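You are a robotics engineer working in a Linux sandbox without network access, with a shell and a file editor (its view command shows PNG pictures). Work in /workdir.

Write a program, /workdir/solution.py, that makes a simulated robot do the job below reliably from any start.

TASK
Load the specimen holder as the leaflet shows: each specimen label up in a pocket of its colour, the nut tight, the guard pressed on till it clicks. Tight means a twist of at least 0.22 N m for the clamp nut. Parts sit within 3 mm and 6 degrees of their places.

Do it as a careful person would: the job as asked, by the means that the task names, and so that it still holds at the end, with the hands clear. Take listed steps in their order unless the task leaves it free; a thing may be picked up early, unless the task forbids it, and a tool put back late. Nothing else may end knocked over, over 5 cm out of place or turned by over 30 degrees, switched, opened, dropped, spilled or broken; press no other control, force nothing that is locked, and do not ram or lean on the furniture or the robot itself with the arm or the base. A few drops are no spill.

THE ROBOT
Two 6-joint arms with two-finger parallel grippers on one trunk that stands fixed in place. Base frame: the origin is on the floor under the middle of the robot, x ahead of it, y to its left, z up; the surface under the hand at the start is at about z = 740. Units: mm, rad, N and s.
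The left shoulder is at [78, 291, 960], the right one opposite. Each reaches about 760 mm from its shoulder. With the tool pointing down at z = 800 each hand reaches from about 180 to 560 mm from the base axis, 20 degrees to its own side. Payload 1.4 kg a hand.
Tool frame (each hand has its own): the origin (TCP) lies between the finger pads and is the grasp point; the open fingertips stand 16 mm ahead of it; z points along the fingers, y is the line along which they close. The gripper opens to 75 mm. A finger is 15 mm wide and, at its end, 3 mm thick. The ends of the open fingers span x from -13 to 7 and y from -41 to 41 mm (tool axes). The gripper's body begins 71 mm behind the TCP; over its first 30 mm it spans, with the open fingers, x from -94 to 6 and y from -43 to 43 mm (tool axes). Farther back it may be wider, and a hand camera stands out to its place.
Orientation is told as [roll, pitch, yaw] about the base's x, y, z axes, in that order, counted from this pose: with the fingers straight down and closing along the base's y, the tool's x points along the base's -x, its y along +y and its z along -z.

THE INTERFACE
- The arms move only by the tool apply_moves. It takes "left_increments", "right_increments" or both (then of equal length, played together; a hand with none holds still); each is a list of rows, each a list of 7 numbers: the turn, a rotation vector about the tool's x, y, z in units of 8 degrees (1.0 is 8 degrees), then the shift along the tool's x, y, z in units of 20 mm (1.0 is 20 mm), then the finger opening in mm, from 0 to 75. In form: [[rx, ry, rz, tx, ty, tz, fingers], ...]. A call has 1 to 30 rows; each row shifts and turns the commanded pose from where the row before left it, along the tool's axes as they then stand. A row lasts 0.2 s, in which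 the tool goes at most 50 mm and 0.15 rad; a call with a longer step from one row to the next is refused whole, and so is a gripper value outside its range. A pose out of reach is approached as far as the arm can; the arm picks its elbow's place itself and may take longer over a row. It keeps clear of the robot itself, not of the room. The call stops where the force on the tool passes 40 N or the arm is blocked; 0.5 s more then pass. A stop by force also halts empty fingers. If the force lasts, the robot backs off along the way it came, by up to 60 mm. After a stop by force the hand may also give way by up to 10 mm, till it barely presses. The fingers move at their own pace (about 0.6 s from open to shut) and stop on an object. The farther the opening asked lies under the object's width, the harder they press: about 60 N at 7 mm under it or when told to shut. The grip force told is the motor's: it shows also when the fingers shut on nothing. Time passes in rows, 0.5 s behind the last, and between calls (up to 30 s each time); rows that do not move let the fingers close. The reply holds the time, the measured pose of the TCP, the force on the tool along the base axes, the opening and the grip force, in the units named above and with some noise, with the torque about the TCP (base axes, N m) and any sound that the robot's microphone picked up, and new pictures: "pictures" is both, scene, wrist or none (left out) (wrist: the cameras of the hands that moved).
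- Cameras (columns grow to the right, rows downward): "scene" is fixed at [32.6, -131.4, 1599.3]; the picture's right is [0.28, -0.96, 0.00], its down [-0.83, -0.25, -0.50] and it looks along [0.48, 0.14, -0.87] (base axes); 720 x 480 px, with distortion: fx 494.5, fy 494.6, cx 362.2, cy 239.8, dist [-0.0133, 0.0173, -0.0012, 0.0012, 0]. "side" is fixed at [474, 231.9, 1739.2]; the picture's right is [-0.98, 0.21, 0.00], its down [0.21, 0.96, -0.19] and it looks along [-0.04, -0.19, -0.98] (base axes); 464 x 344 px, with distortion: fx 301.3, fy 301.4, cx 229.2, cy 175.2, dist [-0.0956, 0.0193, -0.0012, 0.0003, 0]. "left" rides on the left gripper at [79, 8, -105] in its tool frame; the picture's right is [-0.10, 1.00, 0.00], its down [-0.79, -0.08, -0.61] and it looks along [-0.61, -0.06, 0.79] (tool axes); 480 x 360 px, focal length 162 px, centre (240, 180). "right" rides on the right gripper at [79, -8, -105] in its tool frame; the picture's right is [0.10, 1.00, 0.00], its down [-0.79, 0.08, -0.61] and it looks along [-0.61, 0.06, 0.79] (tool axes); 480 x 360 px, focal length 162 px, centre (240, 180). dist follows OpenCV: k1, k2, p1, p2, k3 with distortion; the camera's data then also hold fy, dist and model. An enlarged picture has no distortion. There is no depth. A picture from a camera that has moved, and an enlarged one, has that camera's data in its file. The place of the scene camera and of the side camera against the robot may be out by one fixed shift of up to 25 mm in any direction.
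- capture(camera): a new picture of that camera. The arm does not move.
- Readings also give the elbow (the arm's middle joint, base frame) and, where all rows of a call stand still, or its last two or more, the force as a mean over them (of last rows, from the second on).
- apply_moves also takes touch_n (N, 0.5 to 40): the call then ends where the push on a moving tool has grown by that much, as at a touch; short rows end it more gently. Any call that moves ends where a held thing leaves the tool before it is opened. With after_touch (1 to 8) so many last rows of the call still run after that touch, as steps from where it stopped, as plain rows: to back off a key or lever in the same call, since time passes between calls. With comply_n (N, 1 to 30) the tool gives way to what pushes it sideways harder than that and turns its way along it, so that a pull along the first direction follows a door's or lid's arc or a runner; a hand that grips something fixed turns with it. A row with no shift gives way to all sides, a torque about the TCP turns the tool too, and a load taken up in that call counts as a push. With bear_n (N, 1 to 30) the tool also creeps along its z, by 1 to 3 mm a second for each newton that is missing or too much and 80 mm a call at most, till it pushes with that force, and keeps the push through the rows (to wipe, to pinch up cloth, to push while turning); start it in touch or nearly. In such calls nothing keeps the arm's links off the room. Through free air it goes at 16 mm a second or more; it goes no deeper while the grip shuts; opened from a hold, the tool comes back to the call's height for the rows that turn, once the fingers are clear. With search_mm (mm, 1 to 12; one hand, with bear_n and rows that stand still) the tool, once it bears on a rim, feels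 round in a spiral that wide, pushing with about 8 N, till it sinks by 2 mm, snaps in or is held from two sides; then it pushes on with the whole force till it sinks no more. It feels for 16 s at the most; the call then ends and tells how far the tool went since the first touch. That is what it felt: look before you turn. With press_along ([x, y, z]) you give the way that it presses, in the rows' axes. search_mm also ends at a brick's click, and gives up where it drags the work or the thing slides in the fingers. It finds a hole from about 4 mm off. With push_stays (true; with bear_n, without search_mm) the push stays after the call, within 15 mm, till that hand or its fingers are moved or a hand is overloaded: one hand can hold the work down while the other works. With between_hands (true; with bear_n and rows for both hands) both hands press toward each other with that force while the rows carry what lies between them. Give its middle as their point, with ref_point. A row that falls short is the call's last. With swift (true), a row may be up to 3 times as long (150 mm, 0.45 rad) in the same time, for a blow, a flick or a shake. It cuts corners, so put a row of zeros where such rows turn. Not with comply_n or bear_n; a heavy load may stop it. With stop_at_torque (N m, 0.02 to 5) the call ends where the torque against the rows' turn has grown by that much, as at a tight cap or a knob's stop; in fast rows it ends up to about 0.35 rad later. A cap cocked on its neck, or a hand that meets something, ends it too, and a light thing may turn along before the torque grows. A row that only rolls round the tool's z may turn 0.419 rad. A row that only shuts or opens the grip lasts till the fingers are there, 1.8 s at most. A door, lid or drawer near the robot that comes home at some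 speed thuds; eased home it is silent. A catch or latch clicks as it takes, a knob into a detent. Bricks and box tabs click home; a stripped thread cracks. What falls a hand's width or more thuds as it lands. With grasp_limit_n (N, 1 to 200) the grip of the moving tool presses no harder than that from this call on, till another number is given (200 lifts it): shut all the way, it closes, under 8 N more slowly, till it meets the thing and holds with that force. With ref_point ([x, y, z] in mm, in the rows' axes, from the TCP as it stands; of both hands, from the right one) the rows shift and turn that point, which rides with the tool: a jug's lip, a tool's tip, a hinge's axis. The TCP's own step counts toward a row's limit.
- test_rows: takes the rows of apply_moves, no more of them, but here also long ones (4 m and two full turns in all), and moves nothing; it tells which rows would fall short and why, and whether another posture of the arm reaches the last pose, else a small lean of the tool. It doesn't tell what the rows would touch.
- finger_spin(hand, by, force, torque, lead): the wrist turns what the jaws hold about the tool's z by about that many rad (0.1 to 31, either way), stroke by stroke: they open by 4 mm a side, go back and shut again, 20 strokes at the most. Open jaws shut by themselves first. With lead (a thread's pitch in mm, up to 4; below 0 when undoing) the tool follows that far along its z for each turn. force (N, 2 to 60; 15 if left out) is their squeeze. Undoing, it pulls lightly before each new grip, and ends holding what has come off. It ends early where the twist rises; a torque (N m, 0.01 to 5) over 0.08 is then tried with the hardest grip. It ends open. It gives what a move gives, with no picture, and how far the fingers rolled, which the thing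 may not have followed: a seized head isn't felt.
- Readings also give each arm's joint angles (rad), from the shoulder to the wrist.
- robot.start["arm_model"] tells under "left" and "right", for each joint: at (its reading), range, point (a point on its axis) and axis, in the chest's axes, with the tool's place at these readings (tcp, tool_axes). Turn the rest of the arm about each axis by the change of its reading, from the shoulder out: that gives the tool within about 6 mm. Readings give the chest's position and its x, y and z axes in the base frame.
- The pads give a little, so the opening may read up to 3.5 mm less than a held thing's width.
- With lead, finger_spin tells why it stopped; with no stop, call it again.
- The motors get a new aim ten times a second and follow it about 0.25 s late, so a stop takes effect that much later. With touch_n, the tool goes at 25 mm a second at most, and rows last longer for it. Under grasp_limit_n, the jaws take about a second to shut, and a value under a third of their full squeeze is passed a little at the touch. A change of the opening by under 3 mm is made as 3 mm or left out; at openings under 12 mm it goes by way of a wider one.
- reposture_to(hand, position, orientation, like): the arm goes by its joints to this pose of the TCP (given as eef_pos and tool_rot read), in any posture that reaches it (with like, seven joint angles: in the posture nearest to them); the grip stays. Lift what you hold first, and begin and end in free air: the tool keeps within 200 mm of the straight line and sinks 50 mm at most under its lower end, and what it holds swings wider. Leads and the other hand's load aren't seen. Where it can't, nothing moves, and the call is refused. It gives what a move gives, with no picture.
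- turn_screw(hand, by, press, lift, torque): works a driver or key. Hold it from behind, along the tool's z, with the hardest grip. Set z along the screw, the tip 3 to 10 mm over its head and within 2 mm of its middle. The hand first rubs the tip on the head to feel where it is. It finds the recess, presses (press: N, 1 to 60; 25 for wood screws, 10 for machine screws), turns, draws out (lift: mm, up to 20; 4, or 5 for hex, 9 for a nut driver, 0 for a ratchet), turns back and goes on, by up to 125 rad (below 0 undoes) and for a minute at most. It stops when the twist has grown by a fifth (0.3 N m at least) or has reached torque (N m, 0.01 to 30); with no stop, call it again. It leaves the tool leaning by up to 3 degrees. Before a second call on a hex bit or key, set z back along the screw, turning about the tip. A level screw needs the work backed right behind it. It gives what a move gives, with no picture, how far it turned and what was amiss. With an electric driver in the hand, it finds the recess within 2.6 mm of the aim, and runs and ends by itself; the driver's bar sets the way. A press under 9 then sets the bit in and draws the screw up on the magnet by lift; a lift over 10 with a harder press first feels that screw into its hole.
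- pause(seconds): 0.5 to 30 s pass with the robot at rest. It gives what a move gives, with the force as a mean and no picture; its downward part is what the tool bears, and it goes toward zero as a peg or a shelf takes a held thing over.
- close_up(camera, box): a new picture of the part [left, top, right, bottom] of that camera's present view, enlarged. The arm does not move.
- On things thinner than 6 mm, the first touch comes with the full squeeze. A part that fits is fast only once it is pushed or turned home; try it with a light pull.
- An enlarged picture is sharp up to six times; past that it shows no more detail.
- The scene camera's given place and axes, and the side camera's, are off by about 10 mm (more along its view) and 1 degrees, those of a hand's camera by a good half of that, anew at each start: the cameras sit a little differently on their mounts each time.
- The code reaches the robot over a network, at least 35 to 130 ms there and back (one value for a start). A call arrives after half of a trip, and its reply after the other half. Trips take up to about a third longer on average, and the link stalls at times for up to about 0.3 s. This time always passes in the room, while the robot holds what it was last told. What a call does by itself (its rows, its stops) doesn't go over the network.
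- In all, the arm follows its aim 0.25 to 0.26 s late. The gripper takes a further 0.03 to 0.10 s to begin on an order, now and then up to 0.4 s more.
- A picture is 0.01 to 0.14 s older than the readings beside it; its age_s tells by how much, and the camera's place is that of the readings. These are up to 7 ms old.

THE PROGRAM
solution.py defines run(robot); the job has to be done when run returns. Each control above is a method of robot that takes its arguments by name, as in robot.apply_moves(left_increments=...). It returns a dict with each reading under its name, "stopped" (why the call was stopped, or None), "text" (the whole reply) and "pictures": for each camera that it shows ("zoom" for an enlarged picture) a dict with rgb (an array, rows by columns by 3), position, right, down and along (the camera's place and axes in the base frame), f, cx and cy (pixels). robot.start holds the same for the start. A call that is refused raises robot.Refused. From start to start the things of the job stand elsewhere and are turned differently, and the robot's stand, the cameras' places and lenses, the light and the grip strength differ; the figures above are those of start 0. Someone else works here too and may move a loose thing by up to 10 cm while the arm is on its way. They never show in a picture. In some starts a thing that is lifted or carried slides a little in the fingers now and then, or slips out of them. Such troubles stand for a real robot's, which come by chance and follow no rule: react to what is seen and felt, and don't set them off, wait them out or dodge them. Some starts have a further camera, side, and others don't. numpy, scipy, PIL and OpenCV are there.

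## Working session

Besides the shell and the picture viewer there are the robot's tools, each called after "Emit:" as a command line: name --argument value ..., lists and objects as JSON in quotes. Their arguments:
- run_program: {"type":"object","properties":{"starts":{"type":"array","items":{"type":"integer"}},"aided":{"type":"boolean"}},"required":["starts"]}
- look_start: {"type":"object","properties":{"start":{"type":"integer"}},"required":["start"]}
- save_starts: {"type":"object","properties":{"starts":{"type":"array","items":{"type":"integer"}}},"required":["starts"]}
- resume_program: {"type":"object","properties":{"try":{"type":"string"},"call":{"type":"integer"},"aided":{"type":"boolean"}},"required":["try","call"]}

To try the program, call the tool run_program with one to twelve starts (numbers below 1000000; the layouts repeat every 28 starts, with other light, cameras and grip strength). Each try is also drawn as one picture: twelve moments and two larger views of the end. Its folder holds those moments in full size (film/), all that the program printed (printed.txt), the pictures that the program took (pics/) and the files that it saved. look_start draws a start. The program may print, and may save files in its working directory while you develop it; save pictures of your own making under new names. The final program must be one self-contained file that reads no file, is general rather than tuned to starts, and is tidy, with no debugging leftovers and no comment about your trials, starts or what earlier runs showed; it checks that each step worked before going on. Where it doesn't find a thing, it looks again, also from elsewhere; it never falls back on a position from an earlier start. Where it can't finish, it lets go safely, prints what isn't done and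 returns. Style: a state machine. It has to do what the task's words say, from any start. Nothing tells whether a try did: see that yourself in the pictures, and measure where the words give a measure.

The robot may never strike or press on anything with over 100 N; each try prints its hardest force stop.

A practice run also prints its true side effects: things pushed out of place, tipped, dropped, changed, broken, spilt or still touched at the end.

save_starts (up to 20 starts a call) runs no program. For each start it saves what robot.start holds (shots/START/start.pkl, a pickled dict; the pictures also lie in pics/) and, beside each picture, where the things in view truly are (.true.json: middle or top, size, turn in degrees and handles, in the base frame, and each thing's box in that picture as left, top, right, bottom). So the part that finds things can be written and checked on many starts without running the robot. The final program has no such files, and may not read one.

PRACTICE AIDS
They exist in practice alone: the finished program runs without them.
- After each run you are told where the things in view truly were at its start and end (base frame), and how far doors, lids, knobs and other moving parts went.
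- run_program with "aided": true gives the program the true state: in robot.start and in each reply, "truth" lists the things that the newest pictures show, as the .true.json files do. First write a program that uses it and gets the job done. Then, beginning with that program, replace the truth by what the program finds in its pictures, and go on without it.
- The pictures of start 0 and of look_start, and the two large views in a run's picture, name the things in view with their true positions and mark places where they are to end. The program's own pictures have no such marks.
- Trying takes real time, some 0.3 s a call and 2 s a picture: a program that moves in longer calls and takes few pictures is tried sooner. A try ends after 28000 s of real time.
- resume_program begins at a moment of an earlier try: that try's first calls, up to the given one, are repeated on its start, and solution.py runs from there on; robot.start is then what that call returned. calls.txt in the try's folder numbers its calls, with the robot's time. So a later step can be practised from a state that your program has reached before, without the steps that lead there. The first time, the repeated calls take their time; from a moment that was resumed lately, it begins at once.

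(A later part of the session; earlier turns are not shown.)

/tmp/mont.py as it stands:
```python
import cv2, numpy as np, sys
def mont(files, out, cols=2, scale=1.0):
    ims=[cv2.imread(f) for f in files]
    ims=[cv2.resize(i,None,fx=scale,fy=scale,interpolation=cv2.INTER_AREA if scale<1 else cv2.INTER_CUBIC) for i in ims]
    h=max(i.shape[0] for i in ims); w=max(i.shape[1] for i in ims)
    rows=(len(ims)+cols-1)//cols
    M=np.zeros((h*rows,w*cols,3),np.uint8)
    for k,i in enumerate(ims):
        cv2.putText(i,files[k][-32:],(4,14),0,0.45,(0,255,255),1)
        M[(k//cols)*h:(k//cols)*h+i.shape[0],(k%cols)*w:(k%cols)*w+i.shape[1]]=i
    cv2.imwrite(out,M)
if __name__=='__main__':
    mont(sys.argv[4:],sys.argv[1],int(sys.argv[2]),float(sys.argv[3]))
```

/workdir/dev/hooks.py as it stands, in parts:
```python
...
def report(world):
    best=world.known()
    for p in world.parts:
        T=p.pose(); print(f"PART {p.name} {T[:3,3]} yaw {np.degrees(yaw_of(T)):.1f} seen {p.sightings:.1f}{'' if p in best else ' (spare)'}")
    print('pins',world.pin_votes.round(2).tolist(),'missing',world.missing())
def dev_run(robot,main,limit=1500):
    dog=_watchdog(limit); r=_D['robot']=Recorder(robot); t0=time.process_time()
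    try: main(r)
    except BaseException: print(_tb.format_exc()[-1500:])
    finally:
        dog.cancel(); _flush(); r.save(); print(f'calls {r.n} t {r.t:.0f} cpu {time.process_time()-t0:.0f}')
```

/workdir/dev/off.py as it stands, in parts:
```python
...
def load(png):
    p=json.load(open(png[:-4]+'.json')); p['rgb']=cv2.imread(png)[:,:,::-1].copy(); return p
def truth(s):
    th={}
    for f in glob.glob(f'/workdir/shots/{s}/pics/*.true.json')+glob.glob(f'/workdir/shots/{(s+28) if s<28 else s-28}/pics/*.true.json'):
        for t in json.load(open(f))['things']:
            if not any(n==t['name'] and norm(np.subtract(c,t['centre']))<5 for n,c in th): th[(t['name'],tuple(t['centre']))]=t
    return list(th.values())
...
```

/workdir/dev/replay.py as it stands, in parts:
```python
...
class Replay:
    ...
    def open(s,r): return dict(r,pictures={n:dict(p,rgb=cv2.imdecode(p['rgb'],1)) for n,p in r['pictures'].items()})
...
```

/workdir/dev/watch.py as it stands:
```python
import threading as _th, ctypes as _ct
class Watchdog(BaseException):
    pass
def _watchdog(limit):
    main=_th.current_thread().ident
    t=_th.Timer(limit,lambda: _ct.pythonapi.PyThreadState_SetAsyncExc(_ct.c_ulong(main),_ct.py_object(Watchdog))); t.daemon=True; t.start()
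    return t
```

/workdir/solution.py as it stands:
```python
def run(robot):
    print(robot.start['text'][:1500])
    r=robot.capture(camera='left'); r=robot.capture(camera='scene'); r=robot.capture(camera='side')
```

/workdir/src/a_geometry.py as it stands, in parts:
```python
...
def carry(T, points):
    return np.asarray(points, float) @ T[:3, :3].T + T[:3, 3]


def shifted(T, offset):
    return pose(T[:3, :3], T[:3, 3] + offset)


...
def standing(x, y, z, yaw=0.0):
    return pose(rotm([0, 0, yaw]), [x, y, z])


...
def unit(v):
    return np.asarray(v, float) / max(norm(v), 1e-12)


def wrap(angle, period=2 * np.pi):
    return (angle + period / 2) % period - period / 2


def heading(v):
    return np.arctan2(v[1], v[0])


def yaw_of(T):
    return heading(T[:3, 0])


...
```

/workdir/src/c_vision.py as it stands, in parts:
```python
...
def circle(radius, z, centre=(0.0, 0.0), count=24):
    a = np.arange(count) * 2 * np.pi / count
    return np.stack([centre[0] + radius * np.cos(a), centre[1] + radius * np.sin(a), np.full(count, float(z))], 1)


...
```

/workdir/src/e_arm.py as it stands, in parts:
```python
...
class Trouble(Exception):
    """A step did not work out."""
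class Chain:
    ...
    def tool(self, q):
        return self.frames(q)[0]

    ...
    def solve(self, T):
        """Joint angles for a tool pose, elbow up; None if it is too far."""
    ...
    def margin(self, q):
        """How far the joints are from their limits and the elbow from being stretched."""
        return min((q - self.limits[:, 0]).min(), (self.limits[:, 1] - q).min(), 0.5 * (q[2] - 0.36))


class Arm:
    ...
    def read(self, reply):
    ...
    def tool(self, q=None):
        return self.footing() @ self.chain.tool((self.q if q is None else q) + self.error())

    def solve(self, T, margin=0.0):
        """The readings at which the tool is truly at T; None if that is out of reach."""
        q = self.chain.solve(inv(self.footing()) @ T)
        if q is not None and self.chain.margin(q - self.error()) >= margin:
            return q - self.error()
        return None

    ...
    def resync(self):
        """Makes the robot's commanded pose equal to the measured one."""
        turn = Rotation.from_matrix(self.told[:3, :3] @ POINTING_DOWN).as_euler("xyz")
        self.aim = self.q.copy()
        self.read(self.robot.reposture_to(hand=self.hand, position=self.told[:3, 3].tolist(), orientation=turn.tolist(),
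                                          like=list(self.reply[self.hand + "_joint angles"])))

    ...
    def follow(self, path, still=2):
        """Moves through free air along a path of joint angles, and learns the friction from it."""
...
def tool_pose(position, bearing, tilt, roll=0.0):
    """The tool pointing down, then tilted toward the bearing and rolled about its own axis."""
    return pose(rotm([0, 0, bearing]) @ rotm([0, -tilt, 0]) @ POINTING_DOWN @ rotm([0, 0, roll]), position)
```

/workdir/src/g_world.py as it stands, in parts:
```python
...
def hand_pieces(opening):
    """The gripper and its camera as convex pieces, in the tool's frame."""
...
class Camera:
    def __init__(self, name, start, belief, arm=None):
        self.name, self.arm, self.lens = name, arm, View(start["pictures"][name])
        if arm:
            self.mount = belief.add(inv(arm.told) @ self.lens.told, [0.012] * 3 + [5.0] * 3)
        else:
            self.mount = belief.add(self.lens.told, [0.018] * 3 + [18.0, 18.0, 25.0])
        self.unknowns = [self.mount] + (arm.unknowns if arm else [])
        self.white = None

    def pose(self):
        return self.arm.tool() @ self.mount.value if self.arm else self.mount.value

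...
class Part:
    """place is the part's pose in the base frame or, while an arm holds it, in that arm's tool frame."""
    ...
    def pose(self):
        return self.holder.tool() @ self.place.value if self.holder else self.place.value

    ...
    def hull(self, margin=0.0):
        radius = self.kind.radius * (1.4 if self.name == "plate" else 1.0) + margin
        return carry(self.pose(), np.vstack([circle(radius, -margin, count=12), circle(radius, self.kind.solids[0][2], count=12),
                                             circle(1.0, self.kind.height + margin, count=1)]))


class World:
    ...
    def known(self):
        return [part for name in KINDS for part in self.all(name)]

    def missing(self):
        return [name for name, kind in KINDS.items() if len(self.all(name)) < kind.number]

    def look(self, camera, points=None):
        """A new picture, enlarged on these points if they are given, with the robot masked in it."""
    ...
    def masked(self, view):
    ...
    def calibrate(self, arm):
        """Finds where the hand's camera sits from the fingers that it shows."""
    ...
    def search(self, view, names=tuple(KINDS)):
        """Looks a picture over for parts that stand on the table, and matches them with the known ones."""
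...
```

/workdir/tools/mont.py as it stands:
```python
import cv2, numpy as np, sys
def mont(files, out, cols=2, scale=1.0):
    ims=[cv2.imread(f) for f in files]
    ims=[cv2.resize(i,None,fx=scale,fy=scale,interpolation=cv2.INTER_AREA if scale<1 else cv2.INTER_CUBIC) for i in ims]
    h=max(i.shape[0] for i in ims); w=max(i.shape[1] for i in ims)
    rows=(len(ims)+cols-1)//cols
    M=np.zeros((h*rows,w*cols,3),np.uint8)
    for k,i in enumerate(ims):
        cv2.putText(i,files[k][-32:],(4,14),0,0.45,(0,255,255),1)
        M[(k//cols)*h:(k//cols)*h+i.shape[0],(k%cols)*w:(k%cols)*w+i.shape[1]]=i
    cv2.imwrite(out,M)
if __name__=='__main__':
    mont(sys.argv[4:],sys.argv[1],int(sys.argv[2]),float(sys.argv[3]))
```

```bash
cd /workdir && cat > src/h_plan.py <<'E'
# ----------------------------------------------------------------------------
# Planning: how to hold a part, and how to get there
# ----------------------------------------------------------------------------

GRASP_POINT = np.array([0.0, 0.0, 11.0])
TILTS, AZIMUTHS = rad(np.arange(-10, 71, 5)), rad(np.arange(0, 360, 10))
PLATFORM_FRONT, PLATFORM_TOP = 135.0, 905.0
SPARE_OPENING = 18.0


def hand_points(opening):
    """Points all over the hand, in the tool's frame, and the room that each needs."""
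    share = np.linspace(0, 1, 5)
    blend = np.stack([1 - share, share], 1)
    skin = np.abs(box(*[share - 0.5] * 3)).max(1) > 0.49
    points = np.vstack([np.einsum("ia,jb,kc,abcx->ijkx", blend, blend, blend, piece.reshape(2, 2, 2, 3)).reshape(-1, 3)[skin]
                        for piece in hand_pieces(opening)])
    return points, 1.0 + 0.06 * (16 - points[:, 2])


def hold_pose(position, grip, tilt, azimuth):
    """The tool's pose for holding an upright part whose underside is at this position."""
    T = tool_pose(position, azimuth, tilt)
    return shifted(T, (grip[1] + 5 * np.cos(tilt) + max(7 * np.sin(tilt), -4 * np.sin(tilt))) * UP - T[:3, :3] @ GRASP_POINT)


def within_reach(arm, T, margin=0.06):
    """The pose, drawn back toward the arm's foot as far as it takes."""
    inward = unit((arm.chain.points[0] - T[:3, 3]) * [1, 1, 0])
    for distance in np.arange(0, 200, 4.0):
        if arm.solve(shifted(T, distance * inward), margin) is not None:
            return shifted(T, distance * inward)
    raise Trouble(f"the {arm.hand} arm cannot get near that place")


class Room:
    """The obstacles as they are known now. Beyond the area that the parts take up there may be unknown ones."""

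    def __init__(self, world, without=None):
        self.world = world
        parts = [part for part in world.known() if part.holder is None]
        self.things = [(inv(part.pose()), part.name == "plate", part.kind.solids) for part in parts if part is not without]
        corners = np.vstack([part.hull()[:, :2] for part in parts] + [np.array([[200.0, -40], [200, 40], [300, 0]])])
        self.corners = cv2.convexHull(corners.astype(np.float32))[:, 0].astype(float)
        sides = np.roll(self.corners, -1, 0) - self.corners
        self.normals = sides[:, ::-1] * [1, -1] / norm(sides, axis=1)[:, None]

    def outside(self, points):
        return (points[:, :2] @ self.normals.T - (self.corners * self.normals).sum(1)).max(1)

    def gaps(self, points):
        """How far each point is from the table, the robot's platform and the parts."""
        gaps = np.minimum(points[:, 2] - TABLE, np.maximum(points[:, 0] - PLATFORM_FRONT, points[:, 2] - PLATFORM_TOP))
        low, high = points.min(0) - 150, points.max(0) + 150
        for back, square, solids in self.things:
            centre = -back[:3, 3] @ back[:3, :3]
            if (centre > low).all() and (centre < high).all():
                x, y, z = carry(back, points).T
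                across = np.maximum(np.abs(x), np.abs(y)) if square else np.hypot(x, y)
                for radius, _, top in solids + ([(PIN_OFFSET + 4, 0, PIN_TOP)] if square else []):
                    gaps = np.minimum(gaps, np.maximum(across - radius, z - top))
        return gaps

    def strain(self, arm, T, hand):
        """How awkward a pose of the tool is; infinite if it is out of reach or blocked."""
        q = arm.solve(T, 0.03)
        if q is None:
            return np.inf
        points, needed = carry(T, hand[0]), hand[1]
        spare = self.gaps(points) - needed
        if spare.min() < 0:
            return np.inf
        stray = self.outside(points[::3]) - 30 - 80 * np.clip((points[::3, 2] - TABLE - 95) / 30, 0, 1)
        tilt = np.arccos(np.clip(-T[2, 2], -1, 1))
        return (((tilt - rad(10)) / rad(22)) ** 2 + (q[5] / rad(70)) ** 2 + 5 * np.exp(-arm.chain.margin(q) / 0.12)
                + 4 * np.exp(-(spare + 2 * np.maximum(4 - needed, 0) * 2).min() / 5) + (max(stray.max(), 0) / 25) ** 2)

    def strains(self, arm, position, grip):
        """The strain of holding a part there, for each tilt and azimuth."""
        hand, bearing = hand_points(grip[0] + SPARE_OPENING), heading(position - arm.chain.points[0])
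        table = np.full((len(TILTS), len(AZIMUTHS)), np.inf)
        if norm((position - arm.chain.points[0])[:2]) < 790:
            for k in np.flatnonzero(np.abs(wrap(AZIMUTHS - bearing)) < rad(95)):
                table[:, k] = [self.strain(arm, hold_pose(position, grip, tilt, AZIMUTHS[k]), hand) for tilt in TILTS]
        return table

    def free_places(self, radius, near, count):
        """Places on the table, among the parts, with room for a part of this radius; those by the given point first."""
        places = np.append(GROUND[::6, ::6].reshape(-1, 2), np.full((GROUND[::6, ::6].size // 2, 1), TABLE), 1)
        spare = -self.outside(places) + 10
        for back, square, solids in self.things:
            x, y, _ = np.abs(carry(back, places)).T
            gap = np.hypot(np.maximum(x - PLATE_HALF, 0), np.maximum(y - PLATE_HALF, 0)) if square else np.hypot(x, y) - solids[0][0]
            spare = np.minimum(spare, gap - 12)
        spare = np.minimum(spare, places[:, 0] - 230 + radius) - radius
        chosen = []
        for i in np.argsort(norm(places[:, :2] - near[:2], axis=1) - 2 * np.minimum(spare, 20)):
            if spare[i] > 0 and len(chosen) < count and all(norm(places[i] - other) > 55 for other in chosen):
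                chosen.append(places[i])
        return chosen

    def way(self, arm, goal, held=None):
        """Joint angles that lead up, across and down to the goal, as low as is safe."""
        points = hand_points(max(arm.opening, arm.jaws))[0][::2]
        if held:
            points = np.vstack([points, carry(inv(arm.tool()), held.hull())])
        start = arm.tool()
        for level in np.arange(min(start[2, 3], goal[2, 3]), 1100, 15.0):
            ends = [within_reach(arm, shifted(T, (level - T[2, 3]) * UP)) if level > T[2, 3] else T for T in (start, goal)]
            across = line(arm, *ends, 30.0)
            swept = np.vstack([carry(arm.tool(q), points) for q in across])
            if self.gaps(swept).min() > 16 and (swept[self.outside(swept) > 50, 2] > TABLE + 115).all():
                up, down = line(arm, start, ends[0], 20.0), line(arm, ends[1], goal, 20.0)
                return up + up[-1:] + across[1:] + down[:1] * (len(down) > 1) + down
        raise Trouble(f"there is no free way for the {arm.hand} arm")


def line(arm, A, B, pace):
    """Joint angles that take the tool from one pose to another along a straight line."""
    first, last = arm.solve(A, -1.0), arm.solve(B)
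    if first is None or last is None:
        raise Trouble(f"that place is out of the {arm.hand} arm's reach")
    count = int(np.ceil(max(norm(B[:3, 3] - A[:3, 3]), 260 * np.abs(last - first).max()) / pace))
    path = [first]
    for s in (np.arange(count) + 1) / max(count, 1):
        eased = first + s * (last - first)
        q = arm.solve(pose(arm.tool(eased)[:3, :3], (1 - s) * A[:3, 3] + s * B[:3, 3]))
        path.append(eased if q is None else q)
    return path


class Move:
    """One way to carry a part: with which arm, grip and tilt, from which azimuth, and to which pose."""

    def __init__(self, cost, arm=None, grip=None, tilt=0.0, azimuth=0.0, target=None, final=True):
        self.cost, self.arm, self.grip, self.tilt, self.azimuth = cost, arm, grip, tilt, azimuth
        self.target, self.final = target, final


class Planner:
    def __init__(self, world, part):
        self.part, self.tables = part, {}
        self.before, self.after = Room(world), Room(world, without=part)
        self.ways = [(arm, grip) for arm in world.arms.values() for grip in part.kind.grips]

    def table(self, arm, grip, T):
        key = arm.hand, grip, tuple(T[:3, 3])
        if key not in self.tables:
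            room = self.before if np.allclose(T[:3, 3], self.part.pose()[:3, 3]) else self.after
            self.tables[key] = room.strains(arm, T[:3, 3], grip) + 2.0 * self.part.kind.grips.index(grip)
        return self.tables[key]

    def direct(self, source, target):
        """The best single move. A round part may be turned at will, the disc only by half turns."""
        best, turn = Move(np.inf), int(round((yaw_of(target) - yaw_of(source)) / AZIMUTHS[1]))
        for arm, grip in self.ways:
            picking = self.table(arm, grip, source)
            if np.isfinite(picking).any():
                placing = self.table(arm, grip, target)
                if self.part.kind.period:
                    placing = np.minimum(np.roll(placing, -turn, 1), np.roll(placing, len(AZIMUTHS) // 2 - turn, 1))
                total = picking + 1.5 * (placing if self.part.kind.period else placing.min(1, keepdims=True))
                i, k = np.unravel_index(total.argmin(), total.shape)
                if total[i, k] < best.cost:
                    best = Move(total[i, k], arm, grip, TILTS[i], AZIMUTHS[k], target)
        return best

    def plan(self, seats, detour):
        """The best move to one of the seats or, if that saves more than the cost of a detour, to a free place."""
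        source = self.part.pose()
        best = min((self.direct(source, seat) for seat in seats), key=lambda move: move.cost)
        if best.cost < detour + 3:
            return best
        middle = np.array([400.0, 0.0, 0.0])
        radius, yaws = self.part.kind.radius, AZIMUTHS[:18] if self.part.kind.period else [0.0]
        for place in self.after.free_places(radius, middle, 4) + self.after.free_places(radius, source[:3, 3] * 0.8 + middle * 0.2, 2):
            for yaw in yaws:
                stop = standing(*place, yaw_of(source) + yaw)
                first = self.direct(source, stop)
                if first.cost * 0.7 + detour < best.cost:
                    first.cost = 0.7 * first.cost + detour + min(self.direct(stop, seat).cost for seat in seats)
                    first.final = False
                    best = min(best, first, key=lambda move: move.cost)
        return best


E
cat > dev/plan_eval.py <<'E'
exec(open('/workdir/dev/off.py').read())
from multiprocessing import Pool
NAME={'loading plate':'plate','holder disc':'disc','black specimen':'black','green specimen':'green','red specimen':'red','pressure plate':'pressure plate','clamp nut':'nut','thread guard':'guard'}
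class R: pass
def one(s):
    r=R(); r.start=pickle.load(open(f'/workdir/shots/{s}/start.pkl','rb')); w=World(r); t0=time.process_time()
    for t in truth(s):
        if t['name'] in NAME: w.parts.append(Part(NAME[t['name']],w.belief.add(standing(*t['centre'][:2],TABLE,rad(t['yaw']-90)),ON_TABLE)))
    plate=w.one('plate').pose(); D=plate@standing(0,0,16); out=[]; free=list(POCKETS)
    for name in ['disc','black','green','red','pressure plate','nut','guard']:
        for p in w.all(name):
            for n in range(4):
                seats=[D] if name=='disc' else [D@standing(*c,2) for k,c in free if k==name] if name in TINT else [D@standing(0,0,{'pressure plate':26,'nut':45,'guard':59}[name])]
                m=Planner(w,p).plan(seats,6+4*n)
                if not np.isfinite(m.cost): out.append(f'{name[:3]}:NONE({min(norm((p.pose()[:3,3]-a.chain.points[0])[:2]) for a in w.arms.values()):.0f})'); p.place.value=seats[0]; break
                out.append(f"{name[:3]}{'' if m.final else '>'}{m.arm.hand[0].upper()}{np.degrees(m.tilt):.0f}{'s' if m.grip[0]==8 else ''}/{m.cost:.0f}")
                p.place.value=m.target
                if m.final: free=[(k,c) for k,c in free if norm((D@standing(*c,2)-m.target)[:3,3])>1]; break
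    return f'{s} '+' '.join(out)+f' ({time.process_time()-t0:.0f}s)'
if __name__=='__main__':
    cv2.setNumThreads(1)
    for l in Pool(2).map(one,range(20)): print(l)
E
OMP_NUM_THREADS=1 OPENBLAS_NUM_THREADS=1 timeout 550 python dev/plan_eval.py
```

```text
0 disL55/13 blaR15/3 blaR35/7 greR30/5 greL30/3 redL30/3 redR35/6 preL40/6 nutR25/4 guaR30/3 (5s)
1 disL30/4 blaL10/1 blaL-10/1 greL20/2 greL15/2 redL20/1 redL10/1 preL10/0 nutL10/0 guaL20/2 (6s)
2 disL15/2 blaR25/3 blaR40/8 greL30/4 greL20/2 redR20/2 redL35/9 preL15/1 nutL15/1 guaL20/2 (10s)
3 dis>L70s/45 disL50/16 blaR20/3 blaR40/7 greL40/6 greR30/11 redR25/3 redR35/10 preL45/10 nutR30/3 guaR30/4 (11s)
4 disL30/4 blaL30/4 blaR30/5 greR35/4 greL40/7 redR25/2 red>R15/16 redL40/9 preL25/3 nutR35/5 guaL30/3 (7s)
5 disL30/4 blaL20/2 blaR35/5 greR25/3 greR40/8 redR20/2 redL35/6 preL30/3 nutL30/4 guaR30/4 (5s)
6 disR50s/14 blaR15/1 blaR20/2 greR15/2 greR10/2 redR15/2 redR15/3 preL35/6 nutR-10/7 guaR10/1 (5s)
7 disL50/11 blaR15/2 blaR25/4 greR10/3 greR15/3 redR10/2 redR20/3 preL30/3 nutR30/4 guaR20/2 (5s)
8 dis:NONE(760) blaR20/2 blaR35/6 greR35/6 greL30/4 redR20/3 redR35/9 preL40/6 nutR40/6 guaR30/3 (4s)
9 disL60s/21 blaL30/4 blaR25/3 greL25/2 greR25/3 redR15/2 redR25/4 preL30/3 nutR20/2 guaR20/3 (7s)
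10 disL60s/20 blaR15/1 blaR25/4 greR25/4 greR25/4 redR15/1 redR25/4 pre>L20/8 preR20/1 nutR25/3 guaR20/4 (8s)
11 disL50/11 blaR15/1 blaR35/5 greL30/4 greR25/5 redR20/2 redR35/6 preL40/6 nutR30/3 guaR25/5 (5s)
12 disL40/6 blaR20/2 blaR15/1 greR-10/2 greR10/1 redR10/2 redR-5/2 preL25/3 nutR20/1 guaR30/4 (7s)
13 disL45/9 blaR20/2 blaR35/6 greL25/2 greR25/5 redR30/5 redR35/7 preL30/3 nutR25/3 guaL30/3 (7s)
14 disL55/14 blaR25/3 blaR35/5 greL25/3 greR25/4 redL20/2 redR35/6 preL30/3 nutR25/2 guaL30/4 (5s)
15 disL10/1 blaR20/2 blaR25/4 greL25/2 greR20/5 redR15/2 redL15/2 preL10/1 nutL15/1 guaL10/1 (7s)
16 disL65s/27 blaR35/5 blaR40/12 greL35/5 greR35/6 redR25/4 red:NONE(488) preL45/8 nutR35/4 guaR35/5 (9s)
17 disL50/12 blaR20/4 blaL35/6 greL35/5 greR35/6 redL25/2 redR35/8 preL30/4 nutR30/4 gua:NONE(710) (6s)
18 disL25/2 blaL30/4 blaR25/3 greL20/2 greR40/9 redR20/2 redL45/11 preL25/3 nutL30/3 gua:NONE(679) (9s)
19 disL10/1 blaL10/1 blaL10/3 greL-10/1 greL-5/2 redL10/1 redL20/2 preL10/0 nutL-5/1 guaL15/1 (6s)
```

```bash
cd /workdir && cat > src/i_hands.py <<'E'
# ----------------------------------------------------------------------------
# What the hands do
# ----------------------------------------------------------------------------

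class Hands:
    def __init__(self, world):
        self.world = world

    def held_by(self, arm):
        return next((part for part in self.world.parts if part.holder is arm), None)

    def travel(self, arm, goal):
        arm.follow(Room(self.world).way(arm, within_reach(arm, goal), self.held_by(arm)))

    def park(self, arm):
        home = tool_pose(arm.chain.points[0] * [1, 1, 0] + [190, 0, 1000], 0.0, 0.0)
        if norm(arm.tool()[:3, 3] - home[:3, 3]) > 40:
            self.travel(arm, home)

    def make_way_for(self, arm):
        for other in self.world.arms.values():
            if other is not arm:
                self.park(other)

    def middle(self):
        places = [part.pose()[:3, 3] for part in self.world.known()]
        return np.mean(places, 0) if places else np.array([450.0, 0.0, TABLE])

    def scan_from_above(self, enlarged=False):
        """Searches the pictures of the fixed cameras, with both arms out of the way."""
        self.make_way_for(None)
        for camera in self.world.cameras.values():
            if camera.arm is None:
                self.world.search(self.world.look(camera))
                for offset in ([-60, -170, 0], [60, 170, 0]) if enlarged and self.world.missing() else ():
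                    self.world.search(self.world.look(camera, self.middle() + offset + circle(260, 0)))

    def scan_with(self, arm, reach=300.0, pan=0.0):
        """Searches the table with a hand's camera, held high."""
        self.make_way_for(arm)
        foot, camera = arm.chain.points[0] * [1, 1, 0], self.world.cameras[arm.hand]
        bearing = heading(self.middle() - foot)
        self.travel(arm, tool_pose(foot + [reach * np.cos(bearing), reach * np.sin(bearing), 940], bearing + pan, 0.0))
        view = self.world.look(camera)
        if not camera.calibrated:
            camera.calibrated = self.world.calibrate(arm)
        self.world.search(self.world.masked(view))


E
sed -i 's/        self.white = None$/        self.white, self.calibrated = None, False/' src/g_world.py
cat > exp.py <<'E'
def main(robot):
    w=World(robot); h=Hands(w)
    for a in w.arms.values(): a.resync()
    h.scan_from_above(); print('missing',w.missing())
    for a in w.arms.values(): h.scan_with(a); print(a.hand,np.degrees(a.offsets.value),'missing',w.missing())
    if w.missing(): h.scan_from_above(True)
    report(w)
def run(robot): dev_run(robot,main,600)
E
cat > mk.sh <<'E'
#!/bin/bash
cd /workdir; cat src/*.py dev/watch.py dev/hooks.py ${1:-exp.py} > solution.py; python -m py_compile solution.py
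E
chmod +x mk.sh; ./mk.sh && timeout 300 python dev/fake.py 0 | tail -30
```

```text
missing []
  [9] fingers left sup 0.90 mount [  81.7    9.1 -106.5] turn [ 0.4 -0.2 -0.1]
left [-0.1 -0.3  0.1  5.6  0.7  0. ] missing []
  [13] fingers right sup 1.00 mount [  69.9   -1.5 -101.4] turn [ 0.1  0.2 -0.4]
right [-0.3 -1.1 -0.6  2.7  1.6  0.3] missing []
PART disc [735.9 155.8 740. ] yaw 146.4 seen 1.3
PART nut [ 387.8 -130.3  740. ] yaw -1.2 seen 3.9
PART black [ 361.5 -256.8  740. ] yaw 0.1 seen 1.0
PART red [496.3 124.7 740. ] yaw 0.2 seen 1.9
PART green [252.1 -76.3 740. ] yaw 0.0 seen 1.8
PART red [370.   16.7 740. ] yaw -0.4 seen 2.9
PART guard [422.1 156.7 740. ] yaw -0.0 seen 2.0
PART plate [566.1 -57.7 740. ] yaw 53.3 seen 1.0
PART pressure plate [574.9 268.7 740. ] yaw 0.2 seen 0.8
PART black [ 334.6 -157.7  740. ] yaw 0.2 seen 1.0
PART green [ 523.6 -285.1  740. ] yaw 0.2 seen 0.9 (spare)
PART red [226.1  12.6 740. ] yaw -0.3 seen 0.7 (spare)
PART green [ 247.  -152.3  740. ] yaw -0.4 seen 1.0
PART black [ 439.4 -251.6  740. ] yaw -0.2 seen 1.0 (spare)
PART black [ 359.5 -180.2  740. ] yaw -0.6 seen 0.9 (spare)
PART red [294.7 -23.4 740. ] yaw 0.0 seen 0.8 (spare)
pins [0.0, 0.71] missing []
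calls 13 t 0 cpu 9
```

Emit:
run_program --starts '[1,13,18]'

```text
start 1: the program ran to its end; ended at 29 s after 13 calls; force stops 0; side effects: none; picture: runs/011_start1/film.png
truly, at the start (base frame, mm): loading plate middle [460.0, 435.0, 753.0], turned -91.0 degrees; holder disc middle [471.0, 747.0, 774.0], turned 125.0 degrees; black specimen middle [413.0, 226.0, 752.0], turned 28.0 degrees; green specimen middle [596.0, 399.0, 752.0], turned 168.0 degrees; red specimen middle [540.0, 286.0, 752.0], turned 108.0 degrees; black specimen middle [266.0, 380.0, 752.0], turned -161.0 degrees; green specimen middle [398.0, 98.0, 752.0], turned -92.0 degrees; red specimen middle [268.0, 259.0, 752.0], turned 60.0 degrees; pressure plate middle [268.0, 573.0, 749.0], turned 59.0 degrees; clamp nut middle [340.0, 132.0, 747.0], turned 93.0 degrees; thread guard middle [510.0, 563.0, 750.0], turned -37.0 degrees; red plug middle [260.0, 47.0, 747.0], turned 90.0 degrees; black plug middle [364.0, 27.0, 747.0], turned 90.0 degrees; yellow plug middle [312.0, -73.0, 747.0], turned 90.0 degrees; blue plug middle [416.0, -3.0, 747.0], turned 90.0 degrees; rectifier middle [575.0, -35.0, 791.0], turned -90.0 degrees
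truly, at the end (base frame, mm): loading plate middle [460.0, 435.0, 753.0], turned -91.0 degrees; holder disc middle [471.0, 747.0, 774.0], turned 125.0 degrees; black specimen middle [413.0, 226.0, 752.0], turned 28.0 degrees; green specimen middle [596.0, 399.0, 752.0], turned 168.0 degrees; red specimen middle [540.0, 286.0, 752.0], turned 108.0 degrees; black specimen middle [266.0, 380.0, 752.0], turned -161.0 degrees; green specimen middle [398.0, 98.0, 752.0], turned -92.0 degrees; red specimen middle [268.0, 259.0, 752.0], turned 60.0 degrees; pressure plate middle [268.0, 573.0, 749.0], turned 59.0 degrees; clamp nut middle [340.0, 132.0, 747.0], turned 93.0 degrees; thread guard middle [510.0, 563.0, 750.0], turned -37.0 degrees; red plug middle [260.0, 47.0, 747.0], turned 90.0 degrees; yellow plug middle [312.0, -73.0, 747.0], turned 90.0 degrees; black plug middle [364.0, 27.0, 747.0], turned 90.0 degrees; blue plug middle [416.0, -3.0, 747.0], turned 90.0 degrees; rectifier middle [575.0, -35.0, 791.0], turned -90.0 degrees
missing ['guard']
  [9] fingers left sup 0.95 mount [  78.7    7.6 -105.2] turn [ 0.2 -0.1 -0. ]
left [ 0.3 -0.1 -0.1  1.5  1.5 -0.7] missing []
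  [13] fingers right sup 0.94 mount [  85.2  -10.7 -104.9] turn [-0.  -0.3 -0.1]
right [ 0.  -0.   0.1  3.5  2.1 -0.4] missing []
PART pressure plate [268.5 574.  740. ] yaw -0.5 seen 3.0
PART nut [339.4 129.7 739.9] yaw -2.6 seen 4.0
PART red [542.7 284.8 740. ] yaw -0.5 seen 3.9
PART black [413.7 224.8 740. ] yaw 0.8 seen 5.0
PART black [266.  380.4 740. ] yaw 0.9 seen 5.8
PART green [599.9 399.1 740. ] yaw -1.1 seen 3.9
PART red [267.6 258.2 740.1] yaw 1.0 seen 4.6
PART green [398.2  95.  740. ] yaw 0.8 seen 3.8
PART plate [461.7 435.2 740. ] yaw -1.3 seen 3.0
PART plate [591.  -32.4 740. ] yaw 0.2 seen 0.8 (spare)
PART disc [472.2 747.5 740. ] yaw 34.4 seen 2.0
PART guard [512.5 564.7 740. ] yaw -0.0 seen 1.0
pins [1.67, 0.0] missing []
calls 13 t 28 cpu 12

start 13: the program ran to its end; ended at 25 s after 13 calls; force stops 0; side effects: none; picture: runs/011_start13/film.png
truly, at the start (base frame, mm): loading plate middle [549.0, -15.0, 753.0], turned -135.0 degrees; holder disc middle [719.0, 162.0, 774.0], turned -148.0 degrees; black specimen middle [536.0, -218.0, 752.0], turned -23.0 degrees; green specimen middle [419.0, -89.0, 752.0], turned 152.0 degrees; red specimen middle [635.0, -131.0, 752.0], turned 109.0 degrees; black specimen middle [441.0, -307.0, 752.0], turned 21.0 degrees; green specimen middle [475.0, 95.0, 752.0], turned 84.0 degrees; red specimen middle [359.0, -43.0, 752.0], turned -56.0 degrees; pressure plate middle [584.0, 296.0, 749.0], turned -164.0 degrees; clamp nut middle [356.0, 127.0, 747.0], turned -170.0 degrees; thread guard middle [295.0, -73.0, 750.0], turned 166.0 degrees; black plug middle [206.0, -238.0, 747.0], turned 45.0 degrees; blue plug middle [221.0, -296.0, 747.0], turned 45.0 degrees; red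 plug middle [146.0, -151.0, 747.0], turned 45.0 degrees; rectifier middle [311.0, -431.0, 791.0], turned -135.0 degrees; leaflet middle [722.0, -254.0, 873.0], turned -133.0 degrees
truly, at the end (base frame, mm): loading plate middle [549.0, -15.0, 753.0], turned -135.0 degrees; holder disc middle [719.0, 162.0, 774.0], turned -148.0 degrees; black specimen middle [536.0, -218.0, 752.0], turned -23.0 degrees; green specimen middle [419.0, -89.0, 752.0], turned 152.0 degrees; red specimen middle [635.0, -131.0, 752.0], turned 109.0 degrees; black specimen middle [441.0, -307.0, 752.0], turned 21.0 degrees; green specimen middle [475.0, 95.0, 752.0], turned 84.0 degrees; red specimen middle [359.0, -43.0, 752.0], turned -56.0 degrees; pressure plate middle [584.0, 296.0, 749.0], turned -164.0 degrees; clamp nut middle [356.0, 127.0, 747.0], turned -170.0 degrees; thread guard middle [295.0, -73.0, 750.0], turned 166.0 degrees; black plug middle [206.0, -238.0, 747.0], turned 45.0 degrees; red plug middle [146.0, -151.0, 747.0], turned 45.0 degrees; blue plug middle [221.0, -296.0, 747.0], turned 45.0 degrees; rectifier middle [311.0, -431.0, 791.0], turned -135.0 degrees; leaflet middle [722.0, -254.0, 873.0], turned -133.0 degrees
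missing []
  [9] fingers left sup 0.97 mount [  79.4    4.9 -102.9] turn [ 0.3 -0.3  0.3]
left [-0.1 -0.2 -0.2 -0.2 -0.2 -0.8] missing []
  [13] fingers right sup 0.98 mount [  83.4  -10.5 -106.8] turn [-0.3 -0.2 -0.1]
right [-0.3 -0.1 -0.2  1.7  0.6  0.5] missing []
PART disc [730.7 166.  740. ] yaw 122.4 seen 1.3
PART pressure plate [592.  301.4 740. ] yaw -0.3 seen 2.9
PART nut [364.4 130.  739.9] yaw 0.5 seen 3.5
PART nut [ 904.1 -321.5  740. ] yaw -0.2 seen 0.5 (spare)
PART green [486.2  97.6 740. ] yaw 0.9 seen 5.4
PART green [429.9 -88.6 740. ] yaw 0.3 seen 3.5
PART black [ 451.3 -309.5  740. ] yaw 0.0 seen 4.0
PART black [ 548.2 -219.6  740. ] yaw 0.7 seen 4.0
PART red [ 648.7 -130.8  740. ] yaw -0.5 seen 3.7
PART red [369.8 -41.  740. ] yaw 0.7 seen 3.4
PART plate [560.6 -13.  740. ] yaw 45.0 seen 5.0
PART plate [ 333.2 -441.5  740. ] yaw 45.7 seen 0.7 (spare)
PART guard [304.3 -72.3 740. ] yaw 0.2 seen 3.0
PART nut [ 758.5 -407.4  740. ] yaw -0.3 seen 0.8 (spare)
pins [0.0, 1.22] missing []
calls 13 t 24 cpu 11

start 18: the program ran to its end; ended at 25 s after 13 calls; force stops 0; side effects: none; picture: runs/011_start18/film.png
truly, at the start (base frame, mm): loading plate middle [559.0, 23.0, 753.0], turned -96.0 degrees; holder disc middle [524.0, 247.0, 774.0], turned 86.0 degrees; black specimen middle [645.0, 154.0, 752.0], turned 42.0 degrees; green specimen middle [419.0, -107.0, 752.0], turned -31.0 degrees; red specimen middle [417.0, -38.0, 752.0], turned -138.0 degrees; black specimen middle [338.0, 32.0, 752.0], turned 173.0 degrees; green specimen middle [513.0, -223.0, 752.0], turned 2.0 degrees; red specimen middle [544.0, -138.0, 752.0], turned -109.0 degrees; pressure plate middle [359.0, 179.0, 749.0], turned -179.0 degrees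; clamp nut middle [346.0, -213.0, 747.0], turned 172.0 degrees; thread guard middle [691.0, 49.0, 750.0], turned -136.0 degrees; red plug middle [360.0, -353.0, 747.0], turned 90.0 degrees; yellow plug middle [412.0, -473.0, 747.0], turned 90.0 degrees; black plug middle [464.0, -373.0, 747.0], turned 90.0 degrees; blue plug middle [516.0, -403.0, 747.0], turned 90.0 degrees
truly, at the end (base frame, mm): loading plate middle [559.0, 23.0, 753.0], turned -96.0 degrees; holder disc middle [524.0, 247.0, 774.0], turned 86.0 degrees; black specimen middle [645.0, 154.0, 752.0], turned 42.0 degrees; green specimen middle [419.0, -107.0, 752.0], turned -31.0 degrees; red specimen middle [417.0, -38.0, 752.0], turned -138.0 degrees; black specimen middle [338.0, 32.0, 752.0], turned 173.0 degrees; green specimen middle [513.0, -223.0, 752.0], turned 2.0 degrees; red specimen middle [544.0, -138.0, 752.0], turned -109.0 degrees; pressure plate middle [359.0, 179.0, 749.0], turned -179.0 degrees; clamp nut middle [346.0, -213.0, 747.0], turned 172.0 degrees; thread guard middle [691.0, 49.0, 750.0], turned -136.0 degrees; red plug middle [360.0, -353.0, 747.0], turned 90.0 degrees; black plug middle [464.0, -373.0, 747.0], turned 90.0 degrees; blue plug middle [516.0, -403.0, 747.0], turned 90.0 degrees; yellow plug middle [412.0, -473.0, 747.0], turned 90.0 degrees
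missing []
  [9] fingers left sup 0.98 mount [  86.2    0.2 -106. ] turn [0.2 0.2 0. ]
left [-0.2  0.3  0.3  2.4  1.5  0.2] missing []
  [13] fingers right sup 0.98 mount [  71.4   -6.5 -101.3] turn [0.3 0.6 0.2]
right [ 0.2 -0.2 -0.1  0.6 -1.1 -1. ] missing []
PART plate [558.9  27.  739.9] yaw 84.6 seen 5.7
PART disc [521.8 251.1 740. ] yaw -3.1 seen 2.9
PART pressure plate [355.8 181.9 740. ] yaw 0.1 seen 1.8
PART nut [ 344.7 -211.8  739.9] yaw 0.5 seen 2.6
PART red [ 543.8 -135.1  740. ] yaw -0.6 seen 3.8
PART red [415.  -34.4 740. ] yaw 0.4 seen 4.0
PART green [ 417.7 -104.1  740. ] yaw 0.3 seen 3.8
PART black [643.7 159.  740. ] yaw -0.1 seen 2.0
PART black [335.1  35.  740. ] yaw 1.0 seen 4.0
PART green [ 513.9 -220.9  740. ] yaw -0.2 seen 3.9
PART guard [690.3  53.1 740. ] yaw -0.2 seen 2.0
PART plate [ 717.7 -430.1  740. ] yaw -0.1 seen 0.9 (spare)
PART pressure plate [868.5 106.8 740. ] yaw 0.0 seen 0.6 (spare)
pins [0.0, 2.36] missing []
calls 13 t 24 cpu 10
```

```bash
cd /workdir && ls runs/011_start1; python tools/mont.py /tmp/m1.png 2 1 runs/011_start1/o005.jpg runs/011_start1/o008.jpg runs/011_start1/o009.jpg runs/011_start1/o012.jpg
```

```text
calls.txt
film
film.png
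o005.jpg
o006.jpg
o008.jpg
o009.jpg
o012.jpg
o013.jpg
pics
printed.txt
rec.pkl
solution.py
```

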